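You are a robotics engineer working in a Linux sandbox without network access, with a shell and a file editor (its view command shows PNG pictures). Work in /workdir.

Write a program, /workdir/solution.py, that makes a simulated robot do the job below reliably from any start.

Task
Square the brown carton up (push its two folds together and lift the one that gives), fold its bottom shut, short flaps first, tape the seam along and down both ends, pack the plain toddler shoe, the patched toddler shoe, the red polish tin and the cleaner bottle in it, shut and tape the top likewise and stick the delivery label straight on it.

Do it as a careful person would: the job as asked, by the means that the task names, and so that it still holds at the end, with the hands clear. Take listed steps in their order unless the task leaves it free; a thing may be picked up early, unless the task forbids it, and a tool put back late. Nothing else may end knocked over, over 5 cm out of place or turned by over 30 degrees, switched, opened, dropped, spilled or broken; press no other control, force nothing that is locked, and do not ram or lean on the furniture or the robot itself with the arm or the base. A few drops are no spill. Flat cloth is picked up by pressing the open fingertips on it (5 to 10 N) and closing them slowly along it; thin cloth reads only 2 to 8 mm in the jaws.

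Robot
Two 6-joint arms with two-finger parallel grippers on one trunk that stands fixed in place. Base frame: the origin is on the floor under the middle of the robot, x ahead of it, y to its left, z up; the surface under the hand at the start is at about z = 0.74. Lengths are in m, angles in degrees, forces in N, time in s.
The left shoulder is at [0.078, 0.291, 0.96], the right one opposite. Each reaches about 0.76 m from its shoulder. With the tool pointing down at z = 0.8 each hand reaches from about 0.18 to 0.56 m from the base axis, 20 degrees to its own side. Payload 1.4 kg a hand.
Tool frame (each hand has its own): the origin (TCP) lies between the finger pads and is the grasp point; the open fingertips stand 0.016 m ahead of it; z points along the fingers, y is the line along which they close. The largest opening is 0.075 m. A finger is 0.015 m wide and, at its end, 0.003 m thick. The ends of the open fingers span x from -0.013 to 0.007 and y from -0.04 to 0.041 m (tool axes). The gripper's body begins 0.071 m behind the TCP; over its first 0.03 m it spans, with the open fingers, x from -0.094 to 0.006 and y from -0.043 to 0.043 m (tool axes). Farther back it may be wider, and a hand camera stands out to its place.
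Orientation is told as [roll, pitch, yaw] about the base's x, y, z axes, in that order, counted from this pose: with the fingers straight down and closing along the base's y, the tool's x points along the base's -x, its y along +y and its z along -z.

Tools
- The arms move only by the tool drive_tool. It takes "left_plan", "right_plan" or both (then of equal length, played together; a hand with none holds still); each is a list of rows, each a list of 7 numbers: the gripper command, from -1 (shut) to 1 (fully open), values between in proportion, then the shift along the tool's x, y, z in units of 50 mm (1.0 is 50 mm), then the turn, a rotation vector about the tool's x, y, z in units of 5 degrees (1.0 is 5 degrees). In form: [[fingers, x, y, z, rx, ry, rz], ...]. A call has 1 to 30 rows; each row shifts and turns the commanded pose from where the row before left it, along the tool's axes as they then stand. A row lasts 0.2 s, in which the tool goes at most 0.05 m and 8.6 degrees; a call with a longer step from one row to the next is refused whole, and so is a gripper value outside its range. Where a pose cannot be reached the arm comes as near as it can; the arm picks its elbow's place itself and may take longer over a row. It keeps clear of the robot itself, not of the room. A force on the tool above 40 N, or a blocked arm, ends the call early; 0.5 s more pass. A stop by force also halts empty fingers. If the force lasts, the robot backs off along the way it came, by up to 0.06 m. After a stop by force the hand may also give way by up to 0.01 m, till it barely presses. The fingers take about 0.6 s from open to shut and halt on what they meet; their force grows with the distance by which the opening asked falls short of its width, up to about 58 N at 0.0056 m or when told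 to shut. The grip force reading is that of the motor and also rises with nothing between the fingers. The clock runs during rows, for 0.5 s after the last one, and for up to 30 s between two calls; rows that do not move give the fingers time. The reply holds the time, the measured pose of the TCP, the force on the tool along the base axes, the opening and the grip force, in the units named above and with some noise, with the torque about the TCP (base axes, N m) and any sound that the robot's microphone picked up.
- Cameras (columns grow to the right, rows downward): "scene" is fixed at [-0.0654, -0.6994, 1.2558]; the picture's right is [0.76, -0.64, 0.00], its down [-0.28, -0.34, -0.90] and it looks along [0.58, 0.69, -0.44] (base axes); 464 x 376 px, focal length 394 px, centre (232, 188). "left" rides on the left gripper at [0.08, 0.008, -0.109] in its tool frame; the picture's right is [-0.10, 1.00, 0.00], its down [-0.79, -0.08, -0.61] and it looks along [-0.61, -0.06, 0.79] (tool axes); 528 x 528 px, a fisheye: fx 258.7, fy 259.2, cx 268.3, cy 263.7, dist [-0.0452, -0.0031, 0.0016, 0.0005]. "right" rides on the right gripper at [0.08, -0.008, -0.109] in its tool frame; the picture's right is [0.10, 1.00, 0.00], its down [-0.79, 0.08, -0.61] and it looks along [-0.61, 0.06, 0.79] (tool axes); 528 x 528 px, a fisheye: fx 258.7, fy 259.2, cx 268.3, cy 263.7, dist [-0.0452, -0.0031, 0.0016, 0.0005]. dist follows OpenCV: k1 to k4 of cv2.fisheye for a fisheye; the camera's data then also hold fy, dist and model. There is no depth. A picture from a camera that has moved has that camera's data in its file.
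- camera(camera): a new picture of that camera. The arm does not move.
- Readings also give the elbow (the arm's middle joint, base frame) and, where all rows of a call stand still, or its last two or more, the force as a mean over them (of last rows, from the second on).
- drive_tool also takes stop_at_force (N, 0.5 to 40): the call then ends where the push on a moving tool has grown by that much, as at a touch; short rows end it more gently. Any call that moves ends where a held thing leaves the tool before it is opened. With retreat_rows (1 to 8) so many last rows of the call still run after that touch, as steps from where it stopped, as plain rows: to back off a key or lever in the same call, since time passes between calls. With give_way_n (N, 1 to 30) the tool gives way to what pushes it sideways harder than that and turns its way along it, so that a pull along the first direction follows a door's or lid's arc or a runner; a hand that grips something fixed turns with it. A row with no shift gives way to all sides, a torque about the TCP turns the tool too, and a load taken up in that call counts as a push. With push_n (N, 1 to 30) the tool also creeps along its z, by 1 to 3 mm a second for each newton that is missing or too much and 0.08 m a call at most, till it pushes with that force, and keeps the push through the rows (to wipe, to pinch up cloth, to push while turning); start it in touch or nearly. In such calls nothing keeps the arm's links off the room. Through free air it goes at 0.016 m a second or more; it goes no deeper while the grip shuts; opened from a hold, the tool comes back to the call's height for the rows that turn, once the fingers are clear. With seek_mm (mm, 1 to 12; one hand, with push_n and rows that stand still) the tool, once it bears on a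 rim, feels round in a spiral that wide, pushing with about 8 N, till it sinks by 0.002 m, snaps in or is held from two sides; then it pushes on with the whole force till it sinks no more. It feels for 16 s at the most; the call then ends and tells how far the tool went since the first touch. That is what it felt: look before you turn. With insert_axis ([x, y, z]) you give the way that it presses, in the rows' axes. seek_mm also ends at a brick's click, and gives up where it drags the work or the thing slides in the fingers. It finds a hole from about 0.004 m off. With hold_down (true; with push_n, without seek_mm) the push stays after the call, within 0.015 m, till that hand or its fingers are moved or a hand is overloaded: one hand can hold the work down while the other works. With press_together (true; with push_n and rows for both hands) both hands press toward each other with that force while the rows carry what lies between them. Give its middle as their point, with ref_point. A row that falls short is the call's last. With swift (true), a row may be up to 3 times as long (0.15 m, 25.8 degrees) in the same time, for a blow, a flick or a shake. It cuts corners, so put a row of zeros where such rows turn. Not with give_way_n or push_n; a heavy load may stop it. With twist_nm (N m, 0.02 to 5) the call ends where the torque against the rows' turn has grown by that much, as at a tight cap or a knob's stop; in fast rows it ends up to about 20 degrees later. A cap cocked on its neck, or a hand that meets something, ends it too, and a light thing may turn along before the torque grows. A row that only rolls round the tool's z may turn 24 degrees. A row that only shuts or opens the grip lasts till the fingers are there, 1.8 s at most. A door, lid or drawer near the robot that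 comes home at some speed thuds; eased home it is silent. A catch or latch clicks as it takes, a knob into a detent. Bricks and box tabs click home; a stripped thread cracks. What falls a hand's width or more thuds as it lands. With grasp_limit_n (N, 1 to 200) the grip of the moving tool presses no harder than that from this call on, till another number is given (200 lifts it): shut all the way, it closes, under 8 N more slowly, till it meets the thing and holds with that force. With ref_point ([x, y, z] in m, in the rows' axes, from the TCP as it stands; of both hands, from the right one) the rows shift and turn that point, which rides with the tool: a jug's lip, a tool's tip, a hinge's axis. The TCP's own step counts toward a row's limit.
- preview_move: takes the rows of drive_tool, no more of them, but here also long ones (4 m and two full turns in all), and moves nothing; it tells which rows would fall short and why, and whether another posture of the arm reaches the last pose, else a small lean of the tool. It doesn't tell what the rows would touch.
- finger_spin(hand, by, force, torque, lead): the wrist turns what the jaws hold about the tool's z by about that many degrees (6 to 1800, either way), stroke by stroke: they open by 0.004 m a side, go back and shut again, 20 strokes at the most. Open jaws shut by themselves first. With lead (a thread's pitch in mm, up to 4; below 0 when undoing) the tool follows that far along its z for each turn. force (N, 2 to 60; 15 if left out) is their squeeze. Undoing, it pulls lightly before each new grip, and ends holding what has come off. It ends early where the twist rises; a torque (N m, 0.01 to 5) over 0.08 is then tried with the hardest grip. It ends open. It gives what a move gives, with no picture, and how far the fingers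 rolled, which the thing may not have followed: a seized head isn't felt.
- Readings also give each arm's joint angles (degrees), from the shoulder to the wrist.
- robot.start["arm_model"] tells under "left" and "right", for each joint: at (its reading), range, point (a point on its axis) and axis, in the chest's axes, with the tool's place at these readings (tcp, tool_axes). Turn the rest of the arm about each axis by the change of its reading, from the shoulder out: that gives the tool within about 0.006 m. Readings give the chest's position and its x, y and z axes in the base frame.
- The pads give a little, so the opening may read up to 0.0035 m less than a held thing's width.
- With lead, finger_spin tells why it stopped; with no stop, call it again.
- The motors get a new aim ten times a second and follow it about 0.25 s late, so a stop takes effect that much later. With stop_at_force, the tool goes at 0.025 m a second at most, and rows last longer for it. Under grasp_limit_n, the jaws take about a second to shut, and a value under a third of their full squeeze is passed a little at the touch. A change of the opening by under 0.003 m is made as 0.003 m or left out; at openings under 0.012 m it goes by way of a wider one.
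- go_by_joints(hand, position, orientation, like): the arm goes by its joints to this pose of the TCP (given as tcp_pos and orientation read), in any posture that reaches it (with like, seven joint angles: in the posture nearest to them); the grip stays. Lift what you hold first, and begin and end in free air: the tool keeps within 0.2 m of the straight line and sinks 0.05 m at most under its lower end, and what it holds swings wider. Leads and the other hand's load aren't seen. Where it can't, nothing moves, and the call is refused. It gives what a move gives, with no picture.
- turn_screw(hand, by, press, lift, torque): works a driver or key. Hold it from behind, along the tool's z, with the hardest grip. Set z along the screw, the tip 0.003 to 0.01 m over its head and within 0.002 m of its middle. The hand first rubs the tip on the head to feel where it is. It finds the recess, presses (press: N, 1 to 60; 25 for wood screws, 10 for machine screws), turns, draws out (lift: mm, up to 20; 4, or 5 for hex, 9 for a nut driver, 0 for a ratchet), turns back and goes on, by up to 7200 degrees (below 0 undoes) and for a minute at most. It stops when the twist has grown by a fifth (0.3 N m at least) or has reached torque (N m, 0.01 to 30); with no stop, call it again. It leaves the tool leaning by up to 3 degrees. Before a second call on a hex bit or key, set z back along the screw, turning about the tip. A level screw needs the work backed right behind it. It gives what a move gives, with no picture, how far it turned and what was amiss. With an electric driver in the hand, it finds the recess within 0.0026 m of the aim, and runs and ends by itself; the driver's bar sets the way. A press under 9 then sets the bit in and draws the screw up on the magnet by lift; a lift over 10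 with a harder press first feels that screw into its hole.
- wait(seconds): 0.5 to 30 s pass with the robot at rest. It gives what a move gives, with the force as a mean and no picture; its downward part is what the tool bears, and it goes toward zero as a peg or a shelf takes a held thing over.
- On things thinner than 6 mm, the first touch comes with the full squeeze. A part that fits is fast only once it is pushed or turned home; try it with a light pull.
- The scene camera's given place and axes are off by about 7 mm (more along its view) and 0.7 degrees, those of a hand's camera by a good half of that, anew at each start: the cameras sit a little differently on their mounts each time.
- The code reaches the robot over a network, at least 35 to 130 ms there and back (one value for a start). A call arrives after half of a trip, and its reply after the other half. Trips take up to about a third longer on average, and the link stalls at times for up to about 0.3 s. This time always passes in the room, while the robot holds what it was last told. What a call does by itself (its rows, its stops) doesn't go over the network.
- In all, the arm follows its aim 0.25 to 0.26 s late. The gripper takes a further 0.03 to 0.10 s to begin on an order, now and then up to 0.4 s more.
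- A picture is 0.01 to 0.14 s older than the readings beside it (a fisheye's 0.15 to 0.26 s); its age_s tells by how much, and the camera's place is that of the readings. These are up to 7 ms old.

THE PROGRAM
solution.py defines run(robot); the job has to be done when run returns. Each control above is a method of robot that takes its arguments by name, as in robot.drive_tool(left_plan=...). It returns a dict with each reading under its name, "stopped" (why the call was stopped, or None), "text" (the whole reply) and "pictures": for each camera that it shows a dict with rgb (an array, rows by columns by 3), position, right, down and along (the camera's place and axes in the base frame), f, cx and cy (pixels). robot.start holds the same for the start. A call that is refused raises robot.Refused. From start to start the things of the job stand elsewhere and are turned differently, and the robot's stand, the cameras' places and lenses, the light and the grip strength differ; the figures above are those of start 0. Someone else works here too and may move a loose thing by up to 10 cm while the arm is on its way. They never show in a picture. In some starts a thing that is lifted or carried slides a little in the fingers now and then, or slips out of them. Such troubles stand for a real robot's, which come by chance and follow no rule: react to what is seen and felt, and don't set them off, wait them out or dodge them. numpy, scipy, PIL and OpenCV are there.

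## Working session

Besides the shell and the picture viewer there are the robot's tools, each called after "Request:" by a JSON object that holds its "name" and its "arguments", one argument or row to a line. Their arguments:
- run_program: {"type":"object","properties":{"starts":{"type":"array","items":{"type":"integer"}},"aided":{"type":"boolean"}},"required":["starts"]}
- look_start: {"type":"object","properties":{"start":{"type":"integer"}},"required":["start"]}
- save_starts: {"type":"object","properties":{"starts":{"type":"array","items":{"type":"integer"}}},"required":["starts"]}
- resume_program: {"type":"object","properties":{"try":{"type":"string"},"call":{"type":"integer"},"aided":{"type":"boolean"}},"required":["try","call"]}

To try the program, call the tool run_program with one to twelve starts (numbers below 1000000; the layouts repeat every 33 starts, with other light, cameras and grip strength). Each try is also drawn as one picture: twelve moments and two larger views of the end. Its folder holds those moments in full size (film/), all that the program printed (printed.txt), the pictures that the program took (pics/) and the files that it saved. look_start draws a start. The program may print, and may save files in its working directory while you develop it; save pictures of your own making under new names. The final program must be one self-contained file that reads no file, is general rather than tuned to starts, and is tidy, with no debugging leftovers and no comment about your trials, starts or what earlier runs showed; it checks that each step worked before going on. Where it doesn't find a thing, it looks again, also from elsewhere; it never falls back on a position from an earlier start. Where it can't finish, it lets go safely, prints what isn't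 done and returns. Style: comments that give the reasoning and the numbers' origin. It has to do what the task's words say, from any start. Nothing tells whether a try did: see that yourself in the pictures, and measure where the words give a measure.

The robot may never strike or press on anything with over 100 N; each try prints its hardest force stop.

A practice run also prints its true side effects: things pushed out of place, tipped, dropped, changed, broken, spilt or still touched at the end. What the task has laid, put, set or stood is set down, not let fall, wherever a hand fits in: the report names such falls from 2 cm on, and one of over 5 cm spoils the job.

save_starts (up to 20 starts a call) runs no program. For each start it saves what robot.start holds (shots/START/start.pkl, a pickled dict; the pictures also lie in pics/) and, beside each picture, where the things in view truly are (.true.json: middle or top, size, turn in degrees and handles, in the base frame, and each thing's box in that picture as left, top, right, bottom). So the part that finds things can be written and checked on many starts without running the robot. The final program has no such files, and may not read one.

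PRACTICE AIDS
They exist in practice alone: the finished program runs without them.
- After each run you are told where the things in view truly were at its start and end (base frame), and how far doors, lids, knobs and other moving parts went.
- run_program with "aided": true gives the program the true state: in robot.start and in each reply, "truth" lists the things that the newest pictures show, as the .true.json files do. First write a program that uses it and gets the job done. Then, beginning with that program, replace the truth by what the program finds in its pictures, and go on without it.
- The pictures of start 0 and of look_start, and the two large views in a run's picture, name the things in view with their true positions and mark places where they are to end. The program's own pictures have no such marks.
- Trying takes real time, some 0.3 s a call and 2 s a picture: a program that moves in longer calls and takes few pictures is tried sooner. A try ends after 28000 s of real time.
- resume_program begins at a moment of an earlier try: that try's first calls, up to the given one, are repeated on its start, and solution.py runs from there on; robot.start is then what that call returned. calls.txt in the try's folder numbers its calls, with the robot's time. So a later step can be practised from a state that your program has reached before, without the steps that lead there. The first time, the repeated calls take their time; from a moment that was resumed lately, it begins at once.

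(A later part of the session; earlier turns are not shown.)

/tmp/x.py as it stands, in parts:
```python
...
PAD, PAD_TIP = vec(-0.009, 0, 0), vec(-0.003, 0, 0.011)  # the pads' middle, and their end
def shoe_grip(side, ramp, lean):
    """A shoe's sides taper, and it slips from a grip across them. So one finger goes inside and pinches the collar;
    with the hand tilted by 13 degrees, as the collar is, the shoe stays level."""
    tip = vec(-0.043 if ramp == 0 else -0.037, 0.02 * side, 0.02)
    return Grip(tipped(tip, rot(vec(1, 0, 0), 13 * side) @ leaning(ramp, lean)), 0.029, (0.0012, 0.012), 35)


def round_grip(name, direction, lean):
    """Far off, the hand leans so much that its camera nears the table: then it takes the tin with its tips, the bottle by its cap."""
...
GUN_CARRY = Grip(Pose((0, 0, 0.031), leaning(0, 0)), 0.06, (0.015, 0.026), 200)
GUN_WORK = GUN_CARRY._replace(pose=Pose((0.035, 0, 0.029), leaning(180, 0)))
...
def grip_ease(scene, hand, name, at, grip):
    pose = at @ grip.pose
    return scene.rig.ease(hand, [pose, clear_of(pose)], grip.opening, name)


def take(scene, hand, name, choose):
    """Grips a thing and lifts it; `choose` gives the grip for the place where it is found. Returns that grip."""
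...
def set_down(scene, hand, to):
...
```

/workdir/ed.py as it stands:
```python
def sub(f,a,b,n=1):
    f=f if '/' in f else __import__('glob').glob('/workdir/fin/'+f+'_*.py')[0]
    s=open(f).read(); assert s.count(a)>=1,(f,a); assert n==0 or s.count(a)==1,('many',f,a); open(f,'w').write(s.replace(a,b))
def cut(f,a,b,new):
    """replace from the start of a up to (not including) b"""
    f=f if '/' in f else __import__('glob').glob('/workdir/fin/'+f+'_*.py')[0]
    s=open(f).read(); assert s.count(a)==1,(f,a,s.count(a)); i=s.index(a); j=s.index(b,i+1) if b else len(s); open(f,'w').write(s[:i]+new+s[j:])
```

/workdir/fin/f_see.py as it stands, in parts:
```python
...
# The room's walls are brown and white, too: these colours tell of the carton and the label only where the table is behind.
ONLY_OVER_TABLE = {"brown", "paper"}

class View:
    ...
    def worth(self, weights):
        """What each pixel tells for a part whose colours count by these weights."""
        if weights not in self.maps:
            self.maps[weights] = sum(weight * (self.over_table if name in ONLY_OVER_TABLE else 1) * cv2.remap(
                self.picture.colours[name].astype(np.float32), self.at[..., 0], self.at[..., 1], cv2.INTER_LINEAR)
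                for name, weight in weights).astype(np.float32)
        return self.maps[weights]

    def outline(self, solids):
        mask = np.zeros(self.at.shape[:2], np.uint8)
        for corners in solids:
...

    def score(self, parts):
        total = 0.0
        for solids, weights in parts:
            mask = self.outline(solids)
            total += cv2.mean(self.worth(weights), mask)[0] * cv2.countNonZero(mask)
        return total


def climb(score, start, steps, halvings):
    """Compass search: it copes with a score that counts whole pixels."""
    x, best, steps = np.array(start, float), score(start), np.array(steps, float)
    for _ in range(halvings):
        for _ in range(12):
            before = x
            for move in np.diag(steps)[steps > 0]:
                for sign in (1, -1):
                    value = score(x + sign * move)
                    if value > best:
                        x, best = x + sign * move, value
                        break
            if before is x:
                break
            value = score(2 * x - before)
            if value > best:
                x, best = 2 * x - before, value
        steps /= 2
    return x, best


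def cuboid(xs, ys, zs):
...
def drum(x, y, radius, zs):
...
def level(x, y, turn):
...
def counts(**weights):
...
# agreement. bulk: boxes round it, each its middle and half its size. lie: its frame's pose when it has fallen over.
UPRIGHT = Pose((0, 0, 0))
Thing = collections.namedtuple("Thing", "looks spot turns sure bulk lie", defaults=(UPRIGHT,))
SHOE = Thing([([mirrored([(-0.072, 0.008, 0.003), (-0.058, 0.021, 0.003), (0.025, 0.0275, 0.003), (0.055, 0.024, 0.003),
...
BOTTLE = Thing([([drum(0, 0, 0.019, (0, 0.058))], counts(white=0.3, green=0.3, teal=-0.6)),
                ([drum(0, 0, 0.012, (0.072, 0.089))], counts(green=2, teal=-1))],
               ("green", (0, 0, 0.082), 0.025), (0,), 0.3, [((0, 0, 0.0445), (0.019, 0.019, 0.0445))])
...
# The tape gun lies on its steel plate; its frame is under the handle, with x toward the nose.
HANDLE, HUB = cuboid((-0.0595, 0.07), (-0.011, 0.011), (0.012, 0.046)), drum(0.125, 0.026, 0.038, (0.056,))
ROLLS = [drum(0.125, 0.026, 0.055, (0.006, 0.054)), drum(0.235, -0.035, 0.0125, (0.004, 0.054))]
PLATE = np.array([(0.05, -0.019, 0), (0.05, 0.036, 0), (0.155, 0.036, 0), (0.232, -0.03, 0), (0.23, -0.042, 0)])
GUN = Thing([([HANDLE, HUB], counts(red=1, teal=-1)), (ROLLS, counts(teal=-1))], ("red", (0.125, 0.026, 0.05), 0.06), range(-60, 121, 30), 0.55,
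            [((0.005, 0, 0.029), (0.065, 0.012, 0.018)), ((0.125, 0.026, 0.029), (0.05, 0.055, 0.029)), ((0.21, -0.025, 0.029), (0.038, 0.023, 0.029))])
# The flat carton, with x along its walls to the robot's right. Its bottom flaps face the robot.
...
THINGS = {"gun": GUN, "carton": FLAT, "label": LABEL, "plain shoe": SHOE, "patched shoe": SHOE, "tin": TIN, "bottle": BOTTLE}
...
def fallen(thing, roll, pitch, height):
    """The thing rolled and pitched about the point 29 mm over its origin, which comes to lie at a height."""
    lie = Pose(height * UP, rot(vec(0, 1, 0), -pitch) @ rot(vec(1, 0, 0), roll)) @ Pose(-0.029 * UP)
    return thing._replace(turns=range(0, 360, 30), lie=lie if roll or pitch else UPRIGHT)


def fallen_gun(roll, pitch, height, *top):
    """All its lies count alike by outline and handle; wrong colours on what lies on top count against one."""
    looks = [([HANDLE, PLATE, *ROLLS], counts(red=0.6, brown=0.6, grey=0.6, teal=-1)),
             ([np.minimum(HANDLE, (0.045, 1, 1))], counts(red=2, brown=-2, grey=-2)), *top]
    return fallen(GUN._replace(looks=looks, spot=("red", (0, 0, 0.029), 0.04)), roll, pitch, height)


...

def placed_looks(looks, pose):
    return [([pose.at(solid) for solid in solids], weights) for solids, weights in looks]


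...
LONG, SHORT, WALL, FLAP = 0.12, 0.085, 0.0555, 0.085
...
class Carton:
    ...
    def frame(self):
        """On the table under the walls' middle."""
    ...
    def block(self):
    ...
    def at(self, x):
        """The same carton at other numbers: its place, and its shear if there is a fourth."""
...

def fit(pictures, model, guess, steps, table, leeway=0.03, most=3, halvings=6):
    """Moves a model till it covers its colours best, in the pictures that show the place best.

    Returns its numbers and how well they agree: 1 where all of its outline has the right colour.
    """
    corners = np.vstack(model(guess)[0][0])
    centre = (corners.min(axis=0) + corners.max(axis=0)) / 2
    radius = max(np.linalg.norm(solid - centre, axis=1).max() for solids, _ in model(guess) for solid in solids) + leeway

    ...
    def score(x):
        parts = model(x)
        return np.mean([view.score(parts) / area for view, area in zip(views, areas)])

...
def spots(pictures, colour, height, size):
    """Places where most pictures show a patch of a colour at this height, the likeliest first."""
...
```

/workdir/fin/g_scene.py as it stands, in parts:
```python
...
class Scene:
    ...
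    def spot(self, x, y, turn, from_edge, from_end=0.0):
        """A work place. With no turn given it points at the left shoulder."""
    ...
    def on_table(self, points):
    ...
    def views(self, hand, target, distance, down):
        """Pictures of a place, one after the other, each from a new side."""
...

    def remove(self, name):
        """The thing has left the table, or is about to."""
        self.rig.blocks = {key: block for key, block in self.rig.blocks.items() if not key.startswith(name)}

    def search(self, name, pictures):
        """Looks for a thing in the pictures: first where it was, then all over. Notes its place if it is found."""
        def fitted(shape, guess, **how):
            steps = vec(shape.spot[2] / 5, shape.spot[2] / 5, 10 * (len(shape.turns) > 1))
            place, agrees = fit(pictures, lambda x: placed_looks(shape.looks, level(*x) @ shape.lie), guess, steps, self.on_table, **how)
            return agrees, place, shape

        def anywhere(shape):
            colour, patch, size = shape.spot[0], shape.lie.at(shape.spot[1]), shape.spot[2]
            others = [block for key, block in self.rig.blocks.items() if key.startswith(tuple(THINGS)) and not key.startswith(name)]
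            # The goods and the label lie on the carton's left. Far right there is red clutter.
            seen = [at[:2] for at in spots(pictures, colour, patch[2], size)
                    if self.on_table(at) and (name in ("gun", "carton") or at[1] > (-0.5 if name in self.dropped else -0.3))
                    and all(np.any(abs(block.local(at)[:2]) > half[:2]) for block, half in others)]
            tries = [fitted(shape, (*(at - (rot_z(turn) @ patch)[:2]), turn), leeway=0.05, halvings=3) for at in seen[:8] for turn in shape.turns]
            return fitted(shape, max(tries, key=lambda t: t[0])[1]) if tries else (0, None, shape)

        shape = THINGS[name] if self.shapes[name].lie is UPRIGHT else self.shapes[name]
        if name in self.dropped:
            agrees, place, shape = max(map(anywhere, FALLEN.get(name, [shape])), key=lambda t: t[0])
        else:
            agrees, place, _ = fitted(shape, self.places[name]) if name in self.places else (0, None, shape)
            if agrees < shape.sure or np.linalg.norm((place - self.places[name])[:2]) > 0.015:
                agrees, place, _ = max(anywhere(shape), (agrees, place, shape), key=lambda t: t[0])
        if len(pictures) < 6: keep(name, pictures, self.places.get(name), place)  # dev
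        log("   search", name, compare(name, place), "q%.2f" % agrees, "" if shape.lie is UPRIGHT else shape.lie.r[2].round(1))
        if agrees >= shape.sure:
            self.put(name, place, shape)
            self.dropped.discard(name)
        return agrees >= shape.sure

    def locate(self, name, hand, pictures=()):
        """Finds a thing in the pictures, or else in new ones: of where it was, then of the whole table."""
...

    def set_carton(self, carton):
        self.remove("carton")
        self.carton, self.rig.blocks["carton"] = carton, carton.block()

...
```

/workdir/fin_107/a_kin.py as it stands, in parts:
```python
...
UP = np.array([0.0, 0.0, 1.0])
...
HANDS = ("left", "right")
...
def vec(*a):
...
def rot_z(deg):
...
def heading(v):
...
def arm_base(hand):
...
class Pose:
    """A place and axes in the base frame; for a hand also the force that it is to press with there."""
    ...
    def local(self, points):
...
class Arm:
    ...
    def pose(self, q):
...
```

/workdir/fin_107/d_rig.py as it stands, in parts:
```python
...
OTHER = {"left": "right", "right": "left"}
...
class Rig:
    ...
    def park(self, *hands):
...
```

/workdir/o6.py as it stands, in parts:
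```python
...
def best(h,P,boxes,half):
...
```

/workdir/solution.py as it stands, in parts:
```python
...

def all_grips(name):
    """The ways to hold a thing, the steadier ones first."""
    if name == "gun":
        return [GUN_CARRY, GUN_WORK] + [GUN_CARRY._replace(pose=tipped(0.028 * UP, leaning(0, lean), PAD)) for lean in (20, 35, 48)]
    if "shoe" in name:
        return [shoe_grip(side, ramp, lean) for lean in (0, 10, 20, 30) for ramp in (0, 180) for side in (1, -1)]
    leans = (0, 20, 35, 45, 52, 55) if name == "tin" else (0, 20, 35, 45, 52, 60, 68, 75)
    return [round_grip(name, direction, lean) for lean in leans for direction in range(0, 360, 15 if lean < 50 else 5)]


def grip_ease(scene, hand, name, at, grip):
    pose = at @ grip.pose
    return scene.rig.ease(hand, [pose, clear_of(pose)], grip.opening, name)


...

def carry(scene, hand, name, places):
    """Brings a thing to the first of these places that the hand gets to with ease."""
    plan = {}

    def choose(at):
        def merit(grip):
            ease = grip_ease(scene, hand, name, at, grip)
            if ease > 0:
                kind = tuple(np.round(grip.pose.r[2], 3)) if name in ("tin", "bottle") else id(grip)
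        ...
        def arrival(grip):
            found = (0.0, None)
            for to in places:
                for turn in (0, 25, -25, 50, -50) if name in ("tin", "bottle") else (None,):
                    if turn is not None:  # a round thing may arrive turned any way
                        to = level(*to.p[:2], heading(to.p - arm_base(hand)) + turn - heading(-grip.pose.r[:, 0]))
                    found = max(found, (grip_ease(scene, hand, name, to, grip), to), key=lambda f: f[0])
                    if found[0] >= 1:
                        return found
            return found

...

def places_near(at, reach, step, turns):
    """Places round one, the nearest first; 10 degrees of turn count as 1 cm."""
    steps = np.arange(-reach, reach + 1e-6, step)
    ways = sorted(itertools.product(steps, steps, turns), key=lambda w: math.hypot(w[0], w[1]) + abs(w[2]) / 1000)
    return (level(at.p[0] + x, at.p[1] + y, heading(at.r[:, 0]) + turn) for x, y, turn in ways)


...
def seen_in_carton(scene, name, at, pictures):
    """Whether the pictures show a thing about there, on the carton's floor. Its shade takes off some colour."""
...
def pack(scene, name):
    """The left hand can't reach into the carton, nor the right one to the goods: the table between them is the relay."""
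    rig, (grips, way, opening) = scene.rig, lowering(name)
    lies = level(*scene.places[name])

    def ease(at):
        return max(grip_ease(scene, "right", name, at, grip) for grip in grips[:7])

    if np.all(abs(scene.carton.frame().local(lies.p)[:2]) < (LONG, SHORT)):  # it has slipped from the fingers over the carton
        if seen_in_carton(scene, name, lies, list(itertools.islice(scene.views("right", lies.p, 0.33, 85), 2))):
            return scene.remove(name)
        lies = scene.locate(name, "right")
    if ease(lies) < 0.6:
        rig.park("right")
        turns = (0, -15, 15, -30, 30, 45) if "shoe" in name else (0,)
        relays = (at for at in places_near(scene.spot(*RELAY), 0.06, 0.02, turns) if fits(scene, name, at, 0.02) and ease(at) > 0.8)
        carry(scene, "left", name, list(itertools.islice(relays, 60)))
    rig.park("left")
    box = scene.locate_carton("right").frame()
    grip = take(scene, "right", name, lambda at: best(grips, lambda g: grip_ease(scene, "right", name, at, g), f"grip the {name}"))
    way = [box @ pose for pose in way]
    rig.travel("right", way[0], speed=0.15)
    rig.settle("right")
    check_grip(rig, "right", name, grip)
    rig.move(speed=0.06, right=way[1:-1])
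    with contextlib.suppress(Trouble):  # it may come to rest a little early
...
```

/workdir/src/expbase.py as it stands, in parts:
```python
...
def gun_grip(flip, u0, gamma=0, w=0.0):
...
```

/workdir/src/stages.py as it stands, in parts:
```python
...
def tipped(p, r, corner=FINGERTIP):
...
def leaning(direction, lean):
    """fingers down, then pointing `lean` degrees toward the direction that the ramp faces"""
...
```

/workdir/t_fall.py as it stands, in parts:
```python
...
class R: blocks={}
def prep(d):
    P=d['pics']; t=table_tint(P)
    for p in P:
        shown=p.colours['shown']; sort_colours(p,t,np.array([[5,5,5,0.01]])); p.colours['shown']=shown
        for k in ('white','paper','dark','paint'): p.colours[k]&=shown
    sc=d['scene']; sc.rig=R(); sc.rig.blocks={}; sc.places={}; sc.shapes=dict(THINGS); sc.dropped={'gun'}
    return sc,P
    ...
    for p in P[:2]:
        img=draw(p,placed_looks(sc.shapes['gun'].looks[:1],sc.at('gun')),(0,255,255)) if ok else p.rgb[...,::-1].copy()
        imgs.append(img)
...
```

View /workdir/v/m1.png

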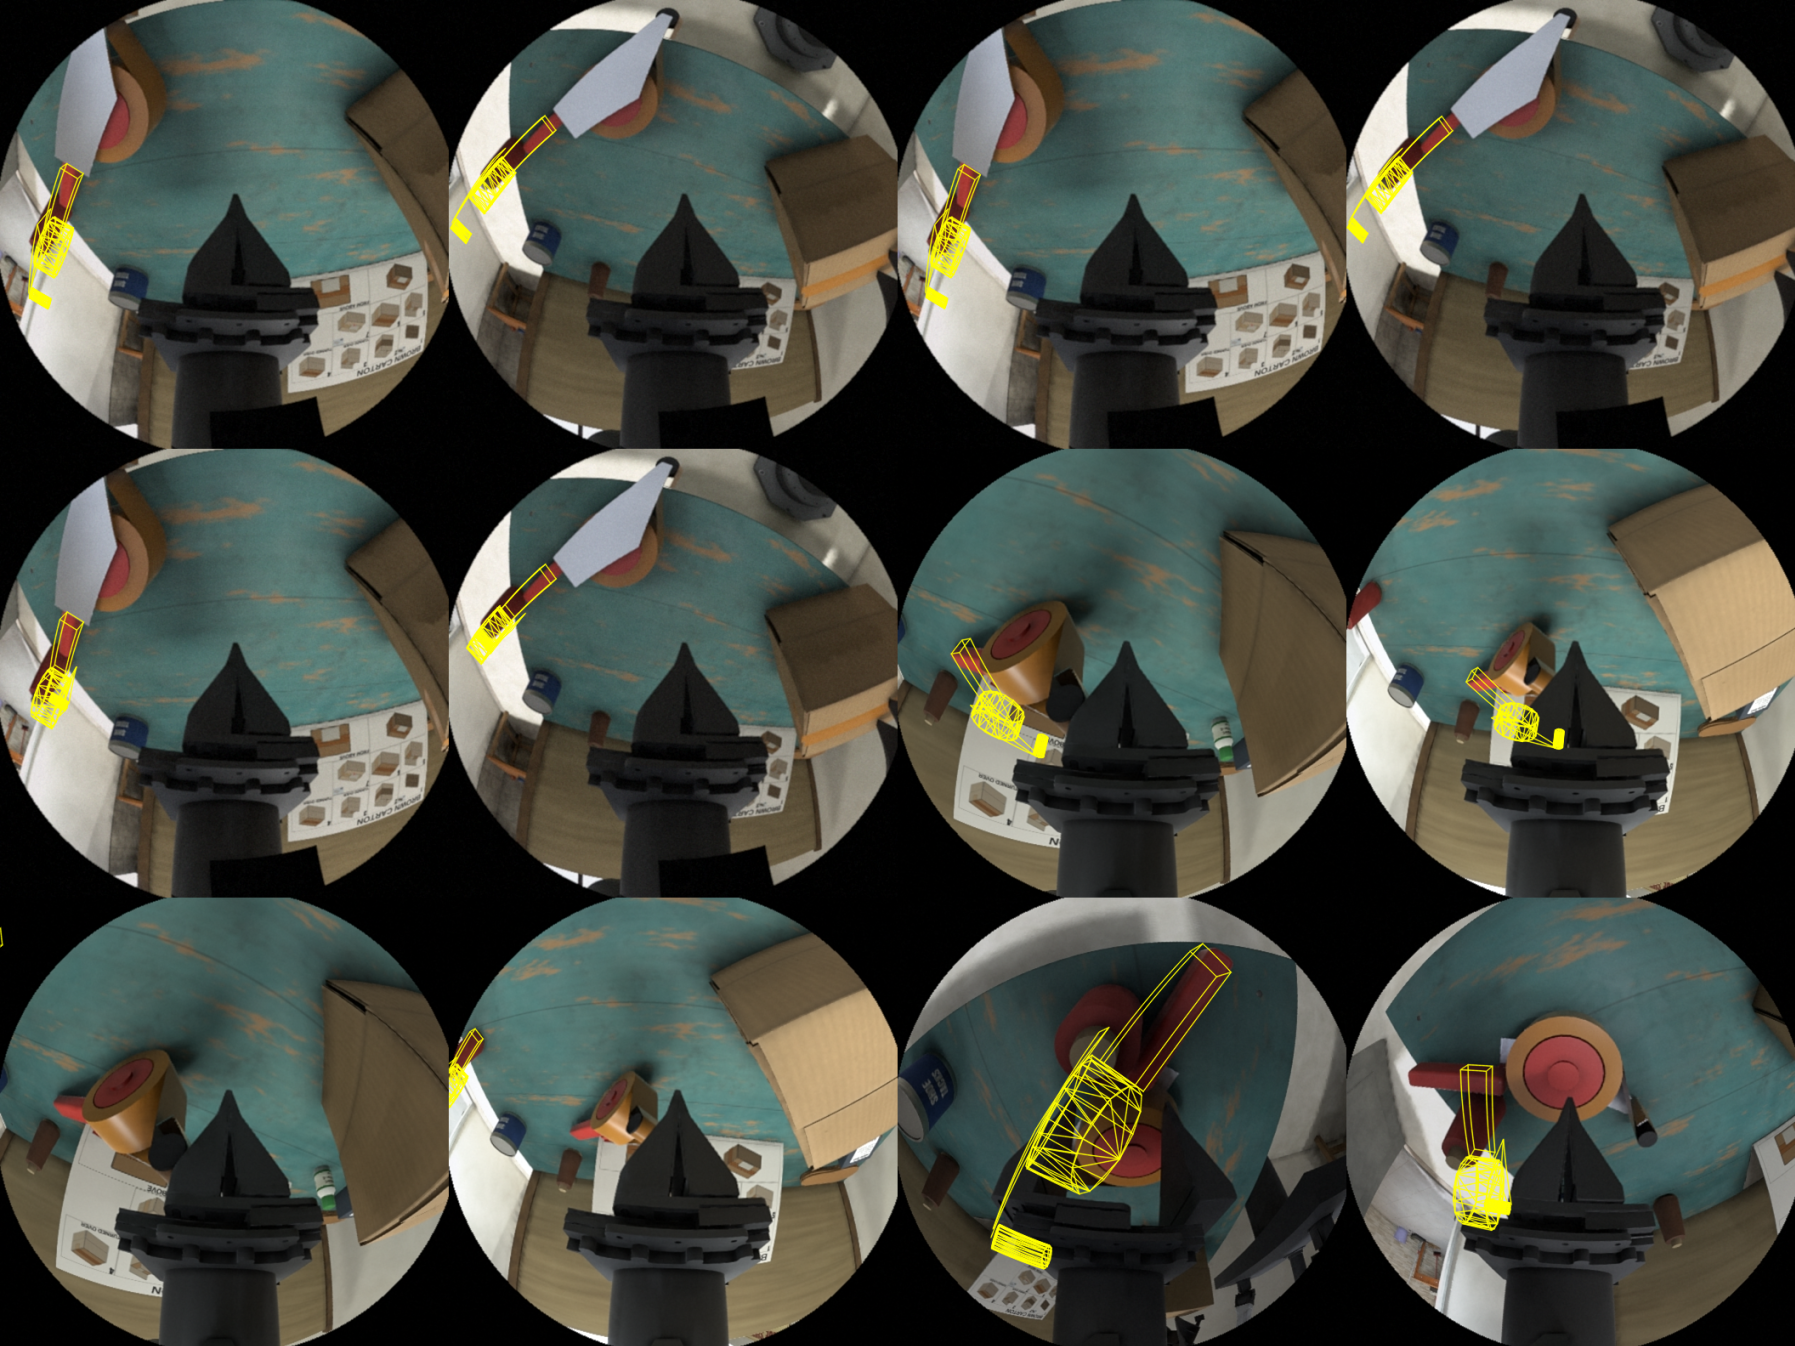

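```bash
cd /workdir && cat > /tmp/e1.py <<'EOF'
from ed import *
sub('f','ONLY_OVER_TABLE = {"brown", "paper"}','ONLY_OVER_TABLE = {"brown", "paper", "grey"}')
cut('f','    def score(self, parts):\n        total = 0.0','\n\ndef climb','''    def score(self, parts, hiding=False):
        """With `hiding`, the first part is the whole outline, and of the others the nearer ones hide the farther."""
        total, covered = 0.0, np.uint8(0)
        if hiding:
            parts = sorted(parts[1:], key=lambda part: np.linalg.norm(part[0][0].mean(axis=0) - self.pose.p))
        for solids, weights in parts:
            mask = self.outline(solids) & ~covered
            covered = covered | mask if hiding else covered
            total += cv2.mean(self.worth(weights), mask)[0] * cv2.countNonZero(mask)
        return total
''')
cut('f','def fallen_gun(','\n\ndef placed_looks','''def only(colour):
    return counts(**{"teal": -1, "red": -1, "brown": -1, "grey": -1, colour: 1})


# How things may lie after a fall. The gun: on its plate, the other way up, or on either edge.
GUN_PARTS = [([HANDLE], only("red")), ([HUB], only("red")), ([HUB - 0.052 * UP], only("red")), (ROLLS[:1], only("brown")),
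             (ROLLS[1:], counts(dark=1, teal=-2)), ([PLATE], only("grey"))]
ANY_GUN = GUN._replace(looks=[([HANDLE, PLATE, *ROLLS], only("brown")), *GUN_PARTS], spot=("red", (0, 0, 0.029), 0.04), sure=0.5, hiding=True)
FALLEN = {"gun": [fallen(ANY_GUN, *lie) for lie in ((0, 0, 0.029), (180, 4, 0.021), (90, 7, 0.018), (-90, 21, 0.032))],
          "bottle": [BOTTLE, fallen(BOTTLE, 0, 90, 0.019)]}
''')
sub('f','"looks spot turns sure bulk lie", defaults=(UPRIGHT,))','"looks spot turns sure bulk lie hiding", defaults=(UPRIGHT, False))')
sub('f','leeway=0.03, most=3, halvings=6):','leeway=0.03, most=3, halvings=6, hiding=False):')
sub('f','view.score(parts) / area for','view.score(parts, hiding) / area for')
sub('g','guess, steps, self.on_table, **how)','guess, steps, self.on_table, hiding=shape.hiding, **how)')
EOF
PYTHONPATH=. python3 /tmp/e1.py; sed -i "s/sc.shapes\['gun'\].looks\[:1\]/sc.shapes['gun'].looks[:1]/" t_fall.py;  python3 t_fall.py runs/107_start30/fit_{380,384,390}_gun.pkl runs/101_start21/fit_{312,322}_gun.pkl runs/107_start3/fit_{263,346}_gun.pkl
```

```text
runs/107_start30/fit_380_gun.pkl 2 None
   search gun 0.563 -0.661 295 q0.35 
   search gun 0.532 -0.606 137 q0.82 [ 0.1  0.  -1. ]
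   search gun 0.585 -0.677 310 q0.51 [0.1 1.  0. ]
   search gun 0.580 -0.683 295 q0.80 [ 0.4 -0.9  0. ]
True 5.6s
runs/107_start30/fit_384_gun.pkl 3 None
   search gun 0.563 -0.661 295 q0.35 
   search gun 0.532 -0.606 137 q0.82 [ 0.1  0.  -1. ]
   search gun 0.454 0.119 250 q0.28 [0.1 1.  0. ]
   search gun 0.580 -0.683 295 q0.80 [ 0.4 -0.9  0. ]
True 7.3s
runs/107_start30/fit_390_gun.pkl 5 {'centre': [0.474, -0.539, 0.767], 'size': [0.307, 0.125, 0.058], 'yaw': 135.0, 'tilt': 176, 'handles': [[0.529, -0.617, 0.761]]}
   search gun 0.530 0.325 250 off 1 942 115 tilt 176 q-0.18 
   search gun 0.531 -0.607 136 off 2 10 1 tilt 176 q0.84 [ 0.1  0.  -1. ]
   search gun 0.426 0.123 260 off -103 740 125 tilt 176 q0.37 [0.1 1.  0. ]
   search gun 0.330 0.052 282 off -199 669 148 tilt 176 q0.86 [ 0.4 -0.9  0. ]
True 11.6s
runs/101_start21/fit_312_gun.pkl 2 {'centre': [0.674, -0.4, 0.789], 'size': [0.307, 0.125, 0.058], 'yaw': 135.0, 'tilt': 90, 'handles': [[0.739, -0.467, 0.772]]}
   search gun 0.759 -0.479 96 off 20 -12 -39 tilt 90 q0.18 
   search gun 0.751 -0.478 105 off 12 -11 -30 tilt 90 q-0.01 [ 0.1  0.  -1. ]
   search gun 0.731 -0.449 140 off -8 18 5 tilt 90 q0.14 [0.1 1.  0. ]
   search gun 0.749 -0.455 140 off 10 12 5 tilt 90 q0.71 [ 0.4 -0.9  0. ]
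True 5.6s
runs/101_start21/fit_322_gun.pkl 5 {'centre': [0.674, -0.4, 0.789], 'size': [0.307, 0.125, 0.058], 'yaw': 135.0, 'tilt': 90, 'handles': [[0.739, -0.467, 0.772]]}
   search gun 0.540 -0.741 305 off -199 -274 170 tilt 90 q0.64 
   search gun 0.275 0.111 259 off -464 578 124 tilt 90 q0.32 [ 0.1  0.  -1. ]
   search gun 0.410 0.150 260 off -329 617 125 tilt 90 q0.51 [0.1 1.  0. ]
   search gun 0.747 -0.454 140 off 8 13 5 tilt 90 q0.69 [ 0.4 -0.9  0. ]
True 13.1s
runs/107_start3/fit_263_gun.pkl 1 {'centre': [0.411, -0.577, 0.769], 'size': [0.307, 0.125, 0.058], 'yaw': 53.0, 'tilt': 0, 'handles': [[0.368, -0.662, 0.769]]}
   search gun 0.384 -0.653 55 off 16 9 2 q0.77 
   search gun 0.370 -0.646 72 off 2 16 20 q0.29 [ 0.1  0.  -1. ]
   search gun 0.378 -0.662 48 off 10 -0 -6 q0.44 [0.1 1.  0. ]
   search gun 0.382 -0.665 45 off 14 -3 -8 q0.52 [ 0.4 -0.9  0. ]
True 3.2s
runs/107_start3/fit_346_gun.pkl 1 {'centre': [0.411, -0.577, 0.769], 'size': [0.307, 0.125, 0.058], 'yaw': 53.0, 'tilt': 0, 'handles': [[0.368, -0.662, 0.769]]}
   search gun 0.393 -0.658 59 off 25 4 6 q0.76 
   search gun 0.439 -0.671 320 off 71 -9 -93 q0.66 [ 0.1  0.  -1. ]
   search gun 0.438 -0.666 310 off 70 -4 -103 q0.96 [0.1 1.  0. ]
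   search gun 0.438 -0.658 314 off 70 4 -99 q0.89 [ 0.4 -0.9  0. ]
True 4.8s
```

```bash
cd /workdir && cat > /tmp/e1.py <<'EOF'
from ed import *
cut('g','    def search(self, name, pictures):','        if len(pictures) < 6: keep','''    def search(self, name, pictures):
        """Looks for a thing in the pictures: first where it was, then all over. Notes its place if it is found."""
        others = [block for key, block in self.rig.blocks.items() if key.startswith(tuple(THINGS)) and not key.startswith(name)]

        def possible(at):  # the goods and the label lie on the carton's left; far right there is red clutter
            return (self.on_table(at) and (name in ("gun", "carton") or at[1] > (-0.5 if name in self.dropped else -0.3))
                    and all(np.any(abs(block.local(at)[:2]) > half[:2]) for block, half in others))

        def fitted(shape, guess, **how):
            steps = vec(shape.spot[2] / 5, shape.spot[2] / 5, 10 * (len(shape.turns) > 1))
            place, agrees = fit(pictures, lambda x: placed_looks(shape.looks, level(*x) @ shape.lie), guess, steps, self.on_table,
                                hiding=shape.hiding, **how)
            return agrees * (not shape.hiding or possible((level(*place) @ shape.lie).at(ROLL))), place, shape

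        def anywhere(shape):
            colour, patch, size = shape.spot[0], shape.lie.at(shape.spot[1]), shape.spot[2]
            seen = [at[:2] for at in spots(pictures, colour, patch[2], size) if possible(at)]
            tries = [fitted(shape, (*(at - (rot_z(turn) @ patch)[:2]), turn), leeway=0.05, halvings=3) for at in seen[:8] for turn in shape.turns]
            return fitted(shape, max(tries, key=lambda t: t[0])[1]) if tries else (0, None, shape)

        shape = THINGS[name] if self.upright(name) else self.shapes[name]
        if name in self.dropped:
            agrees, place, shape = max(map(anywhere, FALLEN.get(name, [shape])), key=lambda t: t[0])
        else:
            agrees, place, _ = fitted(shape, self.places[name]) if name in self.places else (0, None, shape)
            if agrees < shape.sure or np.linalg.norm((place - self.places[name])[:2]) > 0.015:
                agrees, place, _ = max(anywhere(shape), (agrees, place, shape), key=lambda t: t[0])
''')
sub('g','''    def remove(self, name):''','''    def upright(self, name):
        return self.shapes[name].lie.r[2, 2] > 0.9

    def remove(self, name):''')
sub('g','"" if shape.lie is UPRIGHT else shape.lie.r[2].round(1))','"" if shape.lie.r[2, 2] > 0.9 else shape.lie.r[2].round(1))')
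sub('f','''HANDLE, HUB = cuboid((-0.0595, 0.07), (-0.011, 0.011), (0.012, 0.046)), drum(0.125, 0.026, 0.038, (0.056,))
ROLLS = [drum(0.125, 0.026, 0.055, (0.006, 0.054))''','''ROLL = vec(0.125, 0.026, 0.029)
HANDLE, HUB = cuboid((-0.0595, 0.07), (-0.011, 0.011), (0.012, 0.046)), drum(*ROLL[:2], 0.038, (0.056,))
ROLLS = [drum(*ROLL[:2], 0.055, (0.006, 0.054))''')
sub('f','((0.125, 0.026, 0.029), (0.05, 0.055, 0.029))','(ROLL, (0.05, 0.055, 0.029))')
sub('f','lie=lie if roll or pitch else UPRIGHT)','lie=lie)')
sub('f','UPRIGHT = Pose((0, 0, 0))\n','')
sub('f','defaults=(UPRIGHT, False))','defaults=(Pose((0, 0, 0)), False))')
EOF
PYTHONPATH=. python3 /tmp/e1.py; sed -i "s/sc.rig.blocks={};/sc.rig.blocks={'carton':(Pose(vec(*true_box_(d),.8)),vec(.15,.15,.1)),'tin':(Pose((.45,.2,.75)),vec(.3,.2,.1))};/" t_fall.py; sed -i 's/^def prep/def true_box_(d): return (.42,-.11)\ndef prep/' t_fall.py;  python3 t_fall.py runs/107_start30/fit_{380,384,390}_gun.pkl runs/101_start21/fit_{312,322}_gun.pkl runs/107_start3/fit_{263,346}_gun.pkl
```

```text
runs/107_start30/fit_380_gun.pkl 2 None
   search gun 0.579 -0.685 -70 q0.00 
   search gun 0.532 -0.606 137 q0.82 [ 0.1  0.  -1. ]
   search gun 0.597 -0.695 -51 q0.00 [0.1 1.  0. ]
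   search gun 0.578 -0.680 -66 q0.00 [ 0.4 -0.9  0. ]
True 5.7s
runs/107_start30/fit_384_gun.pkl 3 None
   search gun 0.577 -0.682 -69 q0.00 
   search gun 0.532 -0.606 137 q0.82 [ 0.1  0.  -1. ]
   search gun 0.598 -0.696 -51 q0.00 [0.1 1.  0. ]
   search gun 0.580 -0.682 -65 q0.00 [ 0.4 -0.9  0. ]
True 6.9s
runs/107_start30/fit_390_gun.pkl 5 {'centre': [0.474, -0.539, 0.767], 'size': [0.307, 0.125, 0.058], 'yaw': 135.0, 'tilt': 176, 'handles': [[0.529, -0.617, 0.761]]}
   search gun 0.563 -0.660 -65 off 34 -43 160 tilt 176 q0.00 
   search gun 0.531 -0.607 136 off 2 10 1 tilt 176 q0.84 [ 0.1  0.  -1. ]
   search gun 0.589 -0.683 -51 off 60 -66 174 tilt 176 q0.00 [0.1 1.  0. ]
   search gun 0.586 -0.694 -65 off 57 -77 160 tilt 176 q0.00 [ 0.4 -0.9  0. ]
True 8.8s
runs/101_start21/fit_312_gun.pkl 2 {'centre': [0.674, -0.4, 0.789], 'size': [0.307, 0.125, 0.058], 'yaw': 135.0, 'tilt': 90, 'handles': [[0.739, -0.467, 0.772]]}
   search gun 0.759 -0.479 96 off 20 -12 -39 tilt 90 q0.18 
   search gun 0.751 -0.478 105 off 12 -11 -30 tilt 90 q-0.01 [ 0.1  0.  -1. ]
   search gun 0.731 -0.449 140 off -8 18 5 tilt 90 q0.14 [0.1 1.  0. ]
   search gun 0.749 -0.455 140 off 10 12 5 tilt 90 q0.71 [ 0.4 -0.9  0. ]
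True 5.8s
runs/101_start21/fit_322_gun.pkl 5 {'centre': [0.674, -0.4, 0.789], 'size': [0.307, 0.125, 0.058], 'yaw': 135.0, 'tilt': 90, 'handles': [[0.739, -0.467, 0.772]]}
   search gun 0.813 -0.484 110 off 74 -17 -25 tilt 90 q-0.00 
   search gun 0.854 -0.486 137 off 115 -19 2 tilt 90 q0.00 [ 0.1  0.  -1. ]
   search gun 0.737 -0.450 140 off -2 17 5 tilt 90 q0.19 [0.1 1.  0. ]
   search gun 0.747 -0.454 140 off 8 13 5 tilt 90 q0.69 [ 0.4 -0.9  0. ]
True 10.0s
runs/107_start3/fit_263_gun.pkl 1 {'centre': [0.411, -0.577, 0.769], 'size': [0.307, 0.125, 0.058], 'yaw': 53.0, 'tilt': 0, 'handles': [[0.368, -0.662, 0.769]]}
   search gun 0.384 -0.653 55 off 16 9 2 q0.77 
   search gun 0.370 -0.646 72 off 2 16 20 q0.29 [ 0.1  0.  -1. ]
   search gun 0.378 -0.662 48 off 10 -0 -6 q0.44 [0.1 1.  0. ]
   search gun 0.382 -0.665 45 off 14 -3 -8 q0.52 [ 0.4 -0.9  0. ]
True 3.2s
runs/107_start3/fit_346_gun.pkl 1 {'centre': [0.411, -0.577, 0.769], 'size': [0.307, 0.125, 0.058], 'yaw': 53.0, 'tilt': 0, 'handles': [[0.368, -0.662, 0.769]]}
   search gun 0.393 -0.658 59 off 25 4 6 q0.76 
   search gun 0.428 -0.650 10 off 60 12 -43 q0.32 [ 0.1  0.  -1. ]
   search gun 0.437 -0.580 240 off 69 82 -173 q0.41 [0.1 1.  0. ]
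   search gun 0.423 -0.571 255 off 55 91 -158 q0.54 [ 0.4 -0.9  0. ]
True 4.9s
```

View /workdir/v/m1.png

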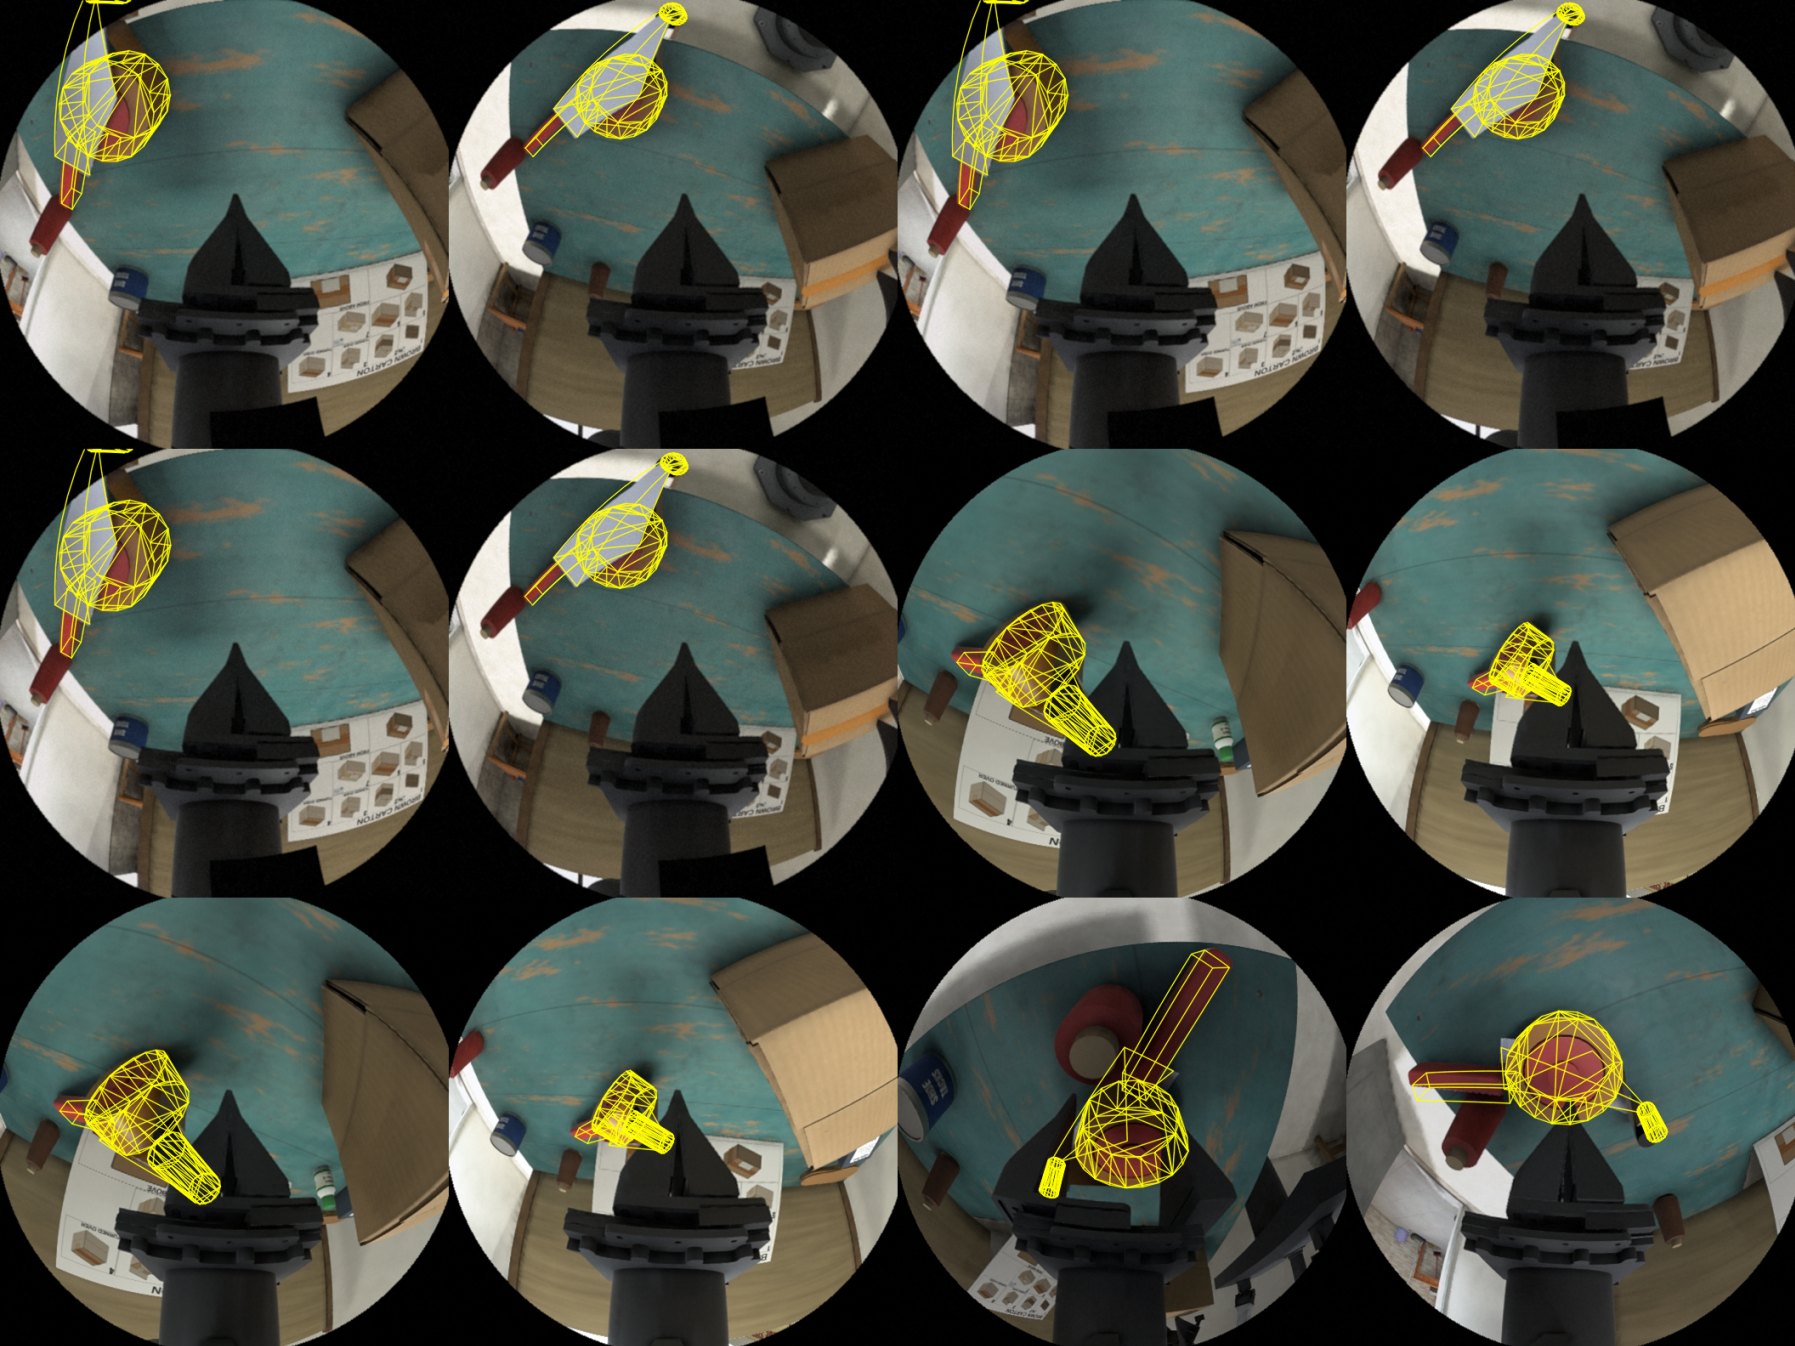

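```bash
cd /workdir && for r in runs/09[1-9]* runs/10*; do [ -f $r/log.txt ] && awk -v r=$r '/^==/{n=$0} /search (plain|patched|tin|bottle|gun)/{s=$0} /left the tool/&&/TROUBLE/{print r, substr(n,4,40), "|", substr($0,index($0,"|")+2,70)} /TROUBLE.*is not in the/{print r, substr(n,4,40), "|", substr($0,9,110)}' $r/log.txt; done | sed 's/runs\///; s/  call.*t[0-9]* *c*p*u*[0-9]* |/ |/' | cut -c1-170
```

```text
094_start3 14 pack the tin | _play < move < travel < set_down < carry < pack
094_start4 12 pack the plain shoe | _play < move < take < carry < pack
095_start3 14 pack the tin | _play < move < travel < set_down < carry < pack
097_start4 15 pack the bottle | _play < move < take < pack
097_start8 12 pack the plain shoe | _play < move < travel < pack
097_start8 12 pack the plain shoe | the plain shoe is not in the right hand as it should be | check_grip < take < pack
099_start11 22 put the tape gun back | _play < move < take < carry < put_gun_back
101_start21 9 tape the bottom | _play < move < travel < tape
101_start25 1 put the tape gun aside | _play < move < take < carry < put_gun_aside
101_start3 9 tape the bottom | _play < move < roll < tape
101_start9 9 tape the bottom | _play < move < take < tape
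106_start26 14 pack the tin | _play < move < travel < set_down < carry < pack
107_start28 14 pack the tin | _play < move < travel < pack
107_start3 9 tape the bottom | _play < move < travel < tape
107_start30 9 tape the bottom | _play < move < travel < set_down < tape
107_start31 1 put the tape gun aside | _play < move < take < carry < put_gun_aside
107_start9 13 pack the patched shoe | the patched shoe is not in the right hand as it should be | check_grip < take < pack
```

```bash
cd /workdir && cat > /tmp/e1.py <<'EOF'
from ed import *
# scene
sub('g','''    def set_carton(self, carton):''','''    def known(self, name, hand):
        """Where a thing lies; one that has fallen is looked for first."""
        return self.locate(name, hand) if name in self.dropped else self.at(name)

    def set_carton(self, carton):''')
# grips
cut('h','def all_grips(name):','\n\ndef grip_ease','''def gun_grip(along, ramp, lean):
    return GUN_CARRY._replace(pose=tipped(vec(along, 0, 0.028), leaning(ramp, lean), PAD))


def all_grips(name):
    """The ways to hold a thing, the steadier ones first."""
    if name == "gun":
        ways = [(0, 20), (0, 35), (0, 48), (180, 0), (180, 15), (180, 28), (0, 0), (0, -15), (180, -20), (180, -35)]
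        return [GUN_CARRY, GUN_WORK] + [gun_grip(along, *way) for along in (0, 0.03, -0.035) for way in ways]
    if "shoe" in name:
        return [shoe_grip(side, ramp, lean) for lean in (0, 10, 20, 30) for ramp in (0, 180) for side in (1, -1)]
    leans = (0, 20, 35, 45, 52, 55) if name == "tin" else (0, 20, 35, 45, 52, 60, 68, 75, -45)
    return [round_grip(name, direction, lean) for lean in leans for direction in range(0, 360, 15 if lean < 50 else 5)]
''')
sub('h','for turn in (0, 25, -25, 50, -50) if','for turn in (0, 25, -25, 50, -50, 80, -80) if')
sub('h','''    lies = level(*scene.places[name])

    def ease(at):
        return max(grip_ease(scene, "right", name, at, grip) for grip in grips[:7])

    if np.all(abs(scene.carton.frame().local(lies.p)[:2]) < (LONG, SHORT)):  # it has slipped from the fingers over the carton
        if seen_in_carton(scene, name, lies, list(itertools.islice(scene.views("right", lies.p, 0.33, 85), 2))):
            return scene.remove(name)
        lies = scene.locate(name, "right")
    if ease(lies) < 0.6:
        rig.park("right")
''','''    lies = scene.at(name)

    def ease(at):
        return max(grip_ease(scene, "right", name, at, grip) for grip in grips[:7])

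    if np.all(abs(scene.carton.frame().local(lies.p)[:2]) < (LONG, SHORT)):  # it has slipped from the fingers over the carton
        if seen_in_carton(scene, name, lies, list(itertools.islice(scene.views("right", lies.p, 0.33, 85), 2))):
            return scene.remove(name)
        scene.dropped.add(name)
    if ease(scene.known(name, "right")) < 0.6 or not scene.upright(name):
''')
sub('h','''        carry(scene, "left", name, list(itertools.islice(relays, 60)))
''','''        relays = list(itertools.islice(relays, 60))
        hand = best(HANDS, lambda h: carry_plan(scene, h, name, scene.at(name), relays)[0], f"reach the {name}")
        rig.park(OTHER[hand])
        carry(scene, hand, name, relays)
''')
cut('h','def carry(scene, hand, name, places):','\n\ndef places_near','''def carry_plan(scene, hand, name, at, places):
    """The first grip with which the hand gets to a thing and to one of these places with ease, else the easiest.

    Returns that ease, the grip and the place.
    """
    is_round = name in ("tin", "bottle")  # they may arrive turned any way

    def arrival(grip):
        found = (0.0, None)
        for to, turn in itertools.product(places, (0, 25, -25, 50, -50, 80, -80) if is_round else (0,)):
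            if is_round:
                to = level(*to.p[:2], heading(to.p - arm_base(hand)) + turn - heading(-grip.pose.r[:, 0]))
            found = max(found, (grip_ease(scene, hand, name, to, grip), to), key=lambda f: f[0])
            if found[0] >= 1:
                break
        return found

    plan, arrivals = (0.0, None, None), {}
    for grip in all_grips(name):
        ease = grip_ease(scene, hand, name, at, grip)
        if ease > plan[0] and plan[0] < 1:
            kind = tuple(np.round(grip.pose.r[2], 3)) if is_round else id(grip)
            if kind not in arrivals:
                arrivals[kind] = arrival(grip)
            if min(ease, arrivals[kind][0]) > plan[0]:
                plan = (min(ease, arrivals[kind][0]), grip, arrival(grip)[1])
    return plan


def carry(scene, hand, name, places):
    plans = []

    def choose(at):
        plans.append(best([carry_plan(scene, hand, name, at, places)], lambda plan: plan[0], f"carry the {name}"))
        return plans[-1][1]

    take(scene, hand, name, choose)
    set_down(scene, hand, plans[-1][2])
''')
EOF
PYTHONPATH=. python3 /tmp/e1.py; grep -n "id(grip)" fin/*.py
```

```text
fin/h_goods.py:170:            kind = tuple(np.round(grip.pose.r[2], 3)) if is_round else id(grip)
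```

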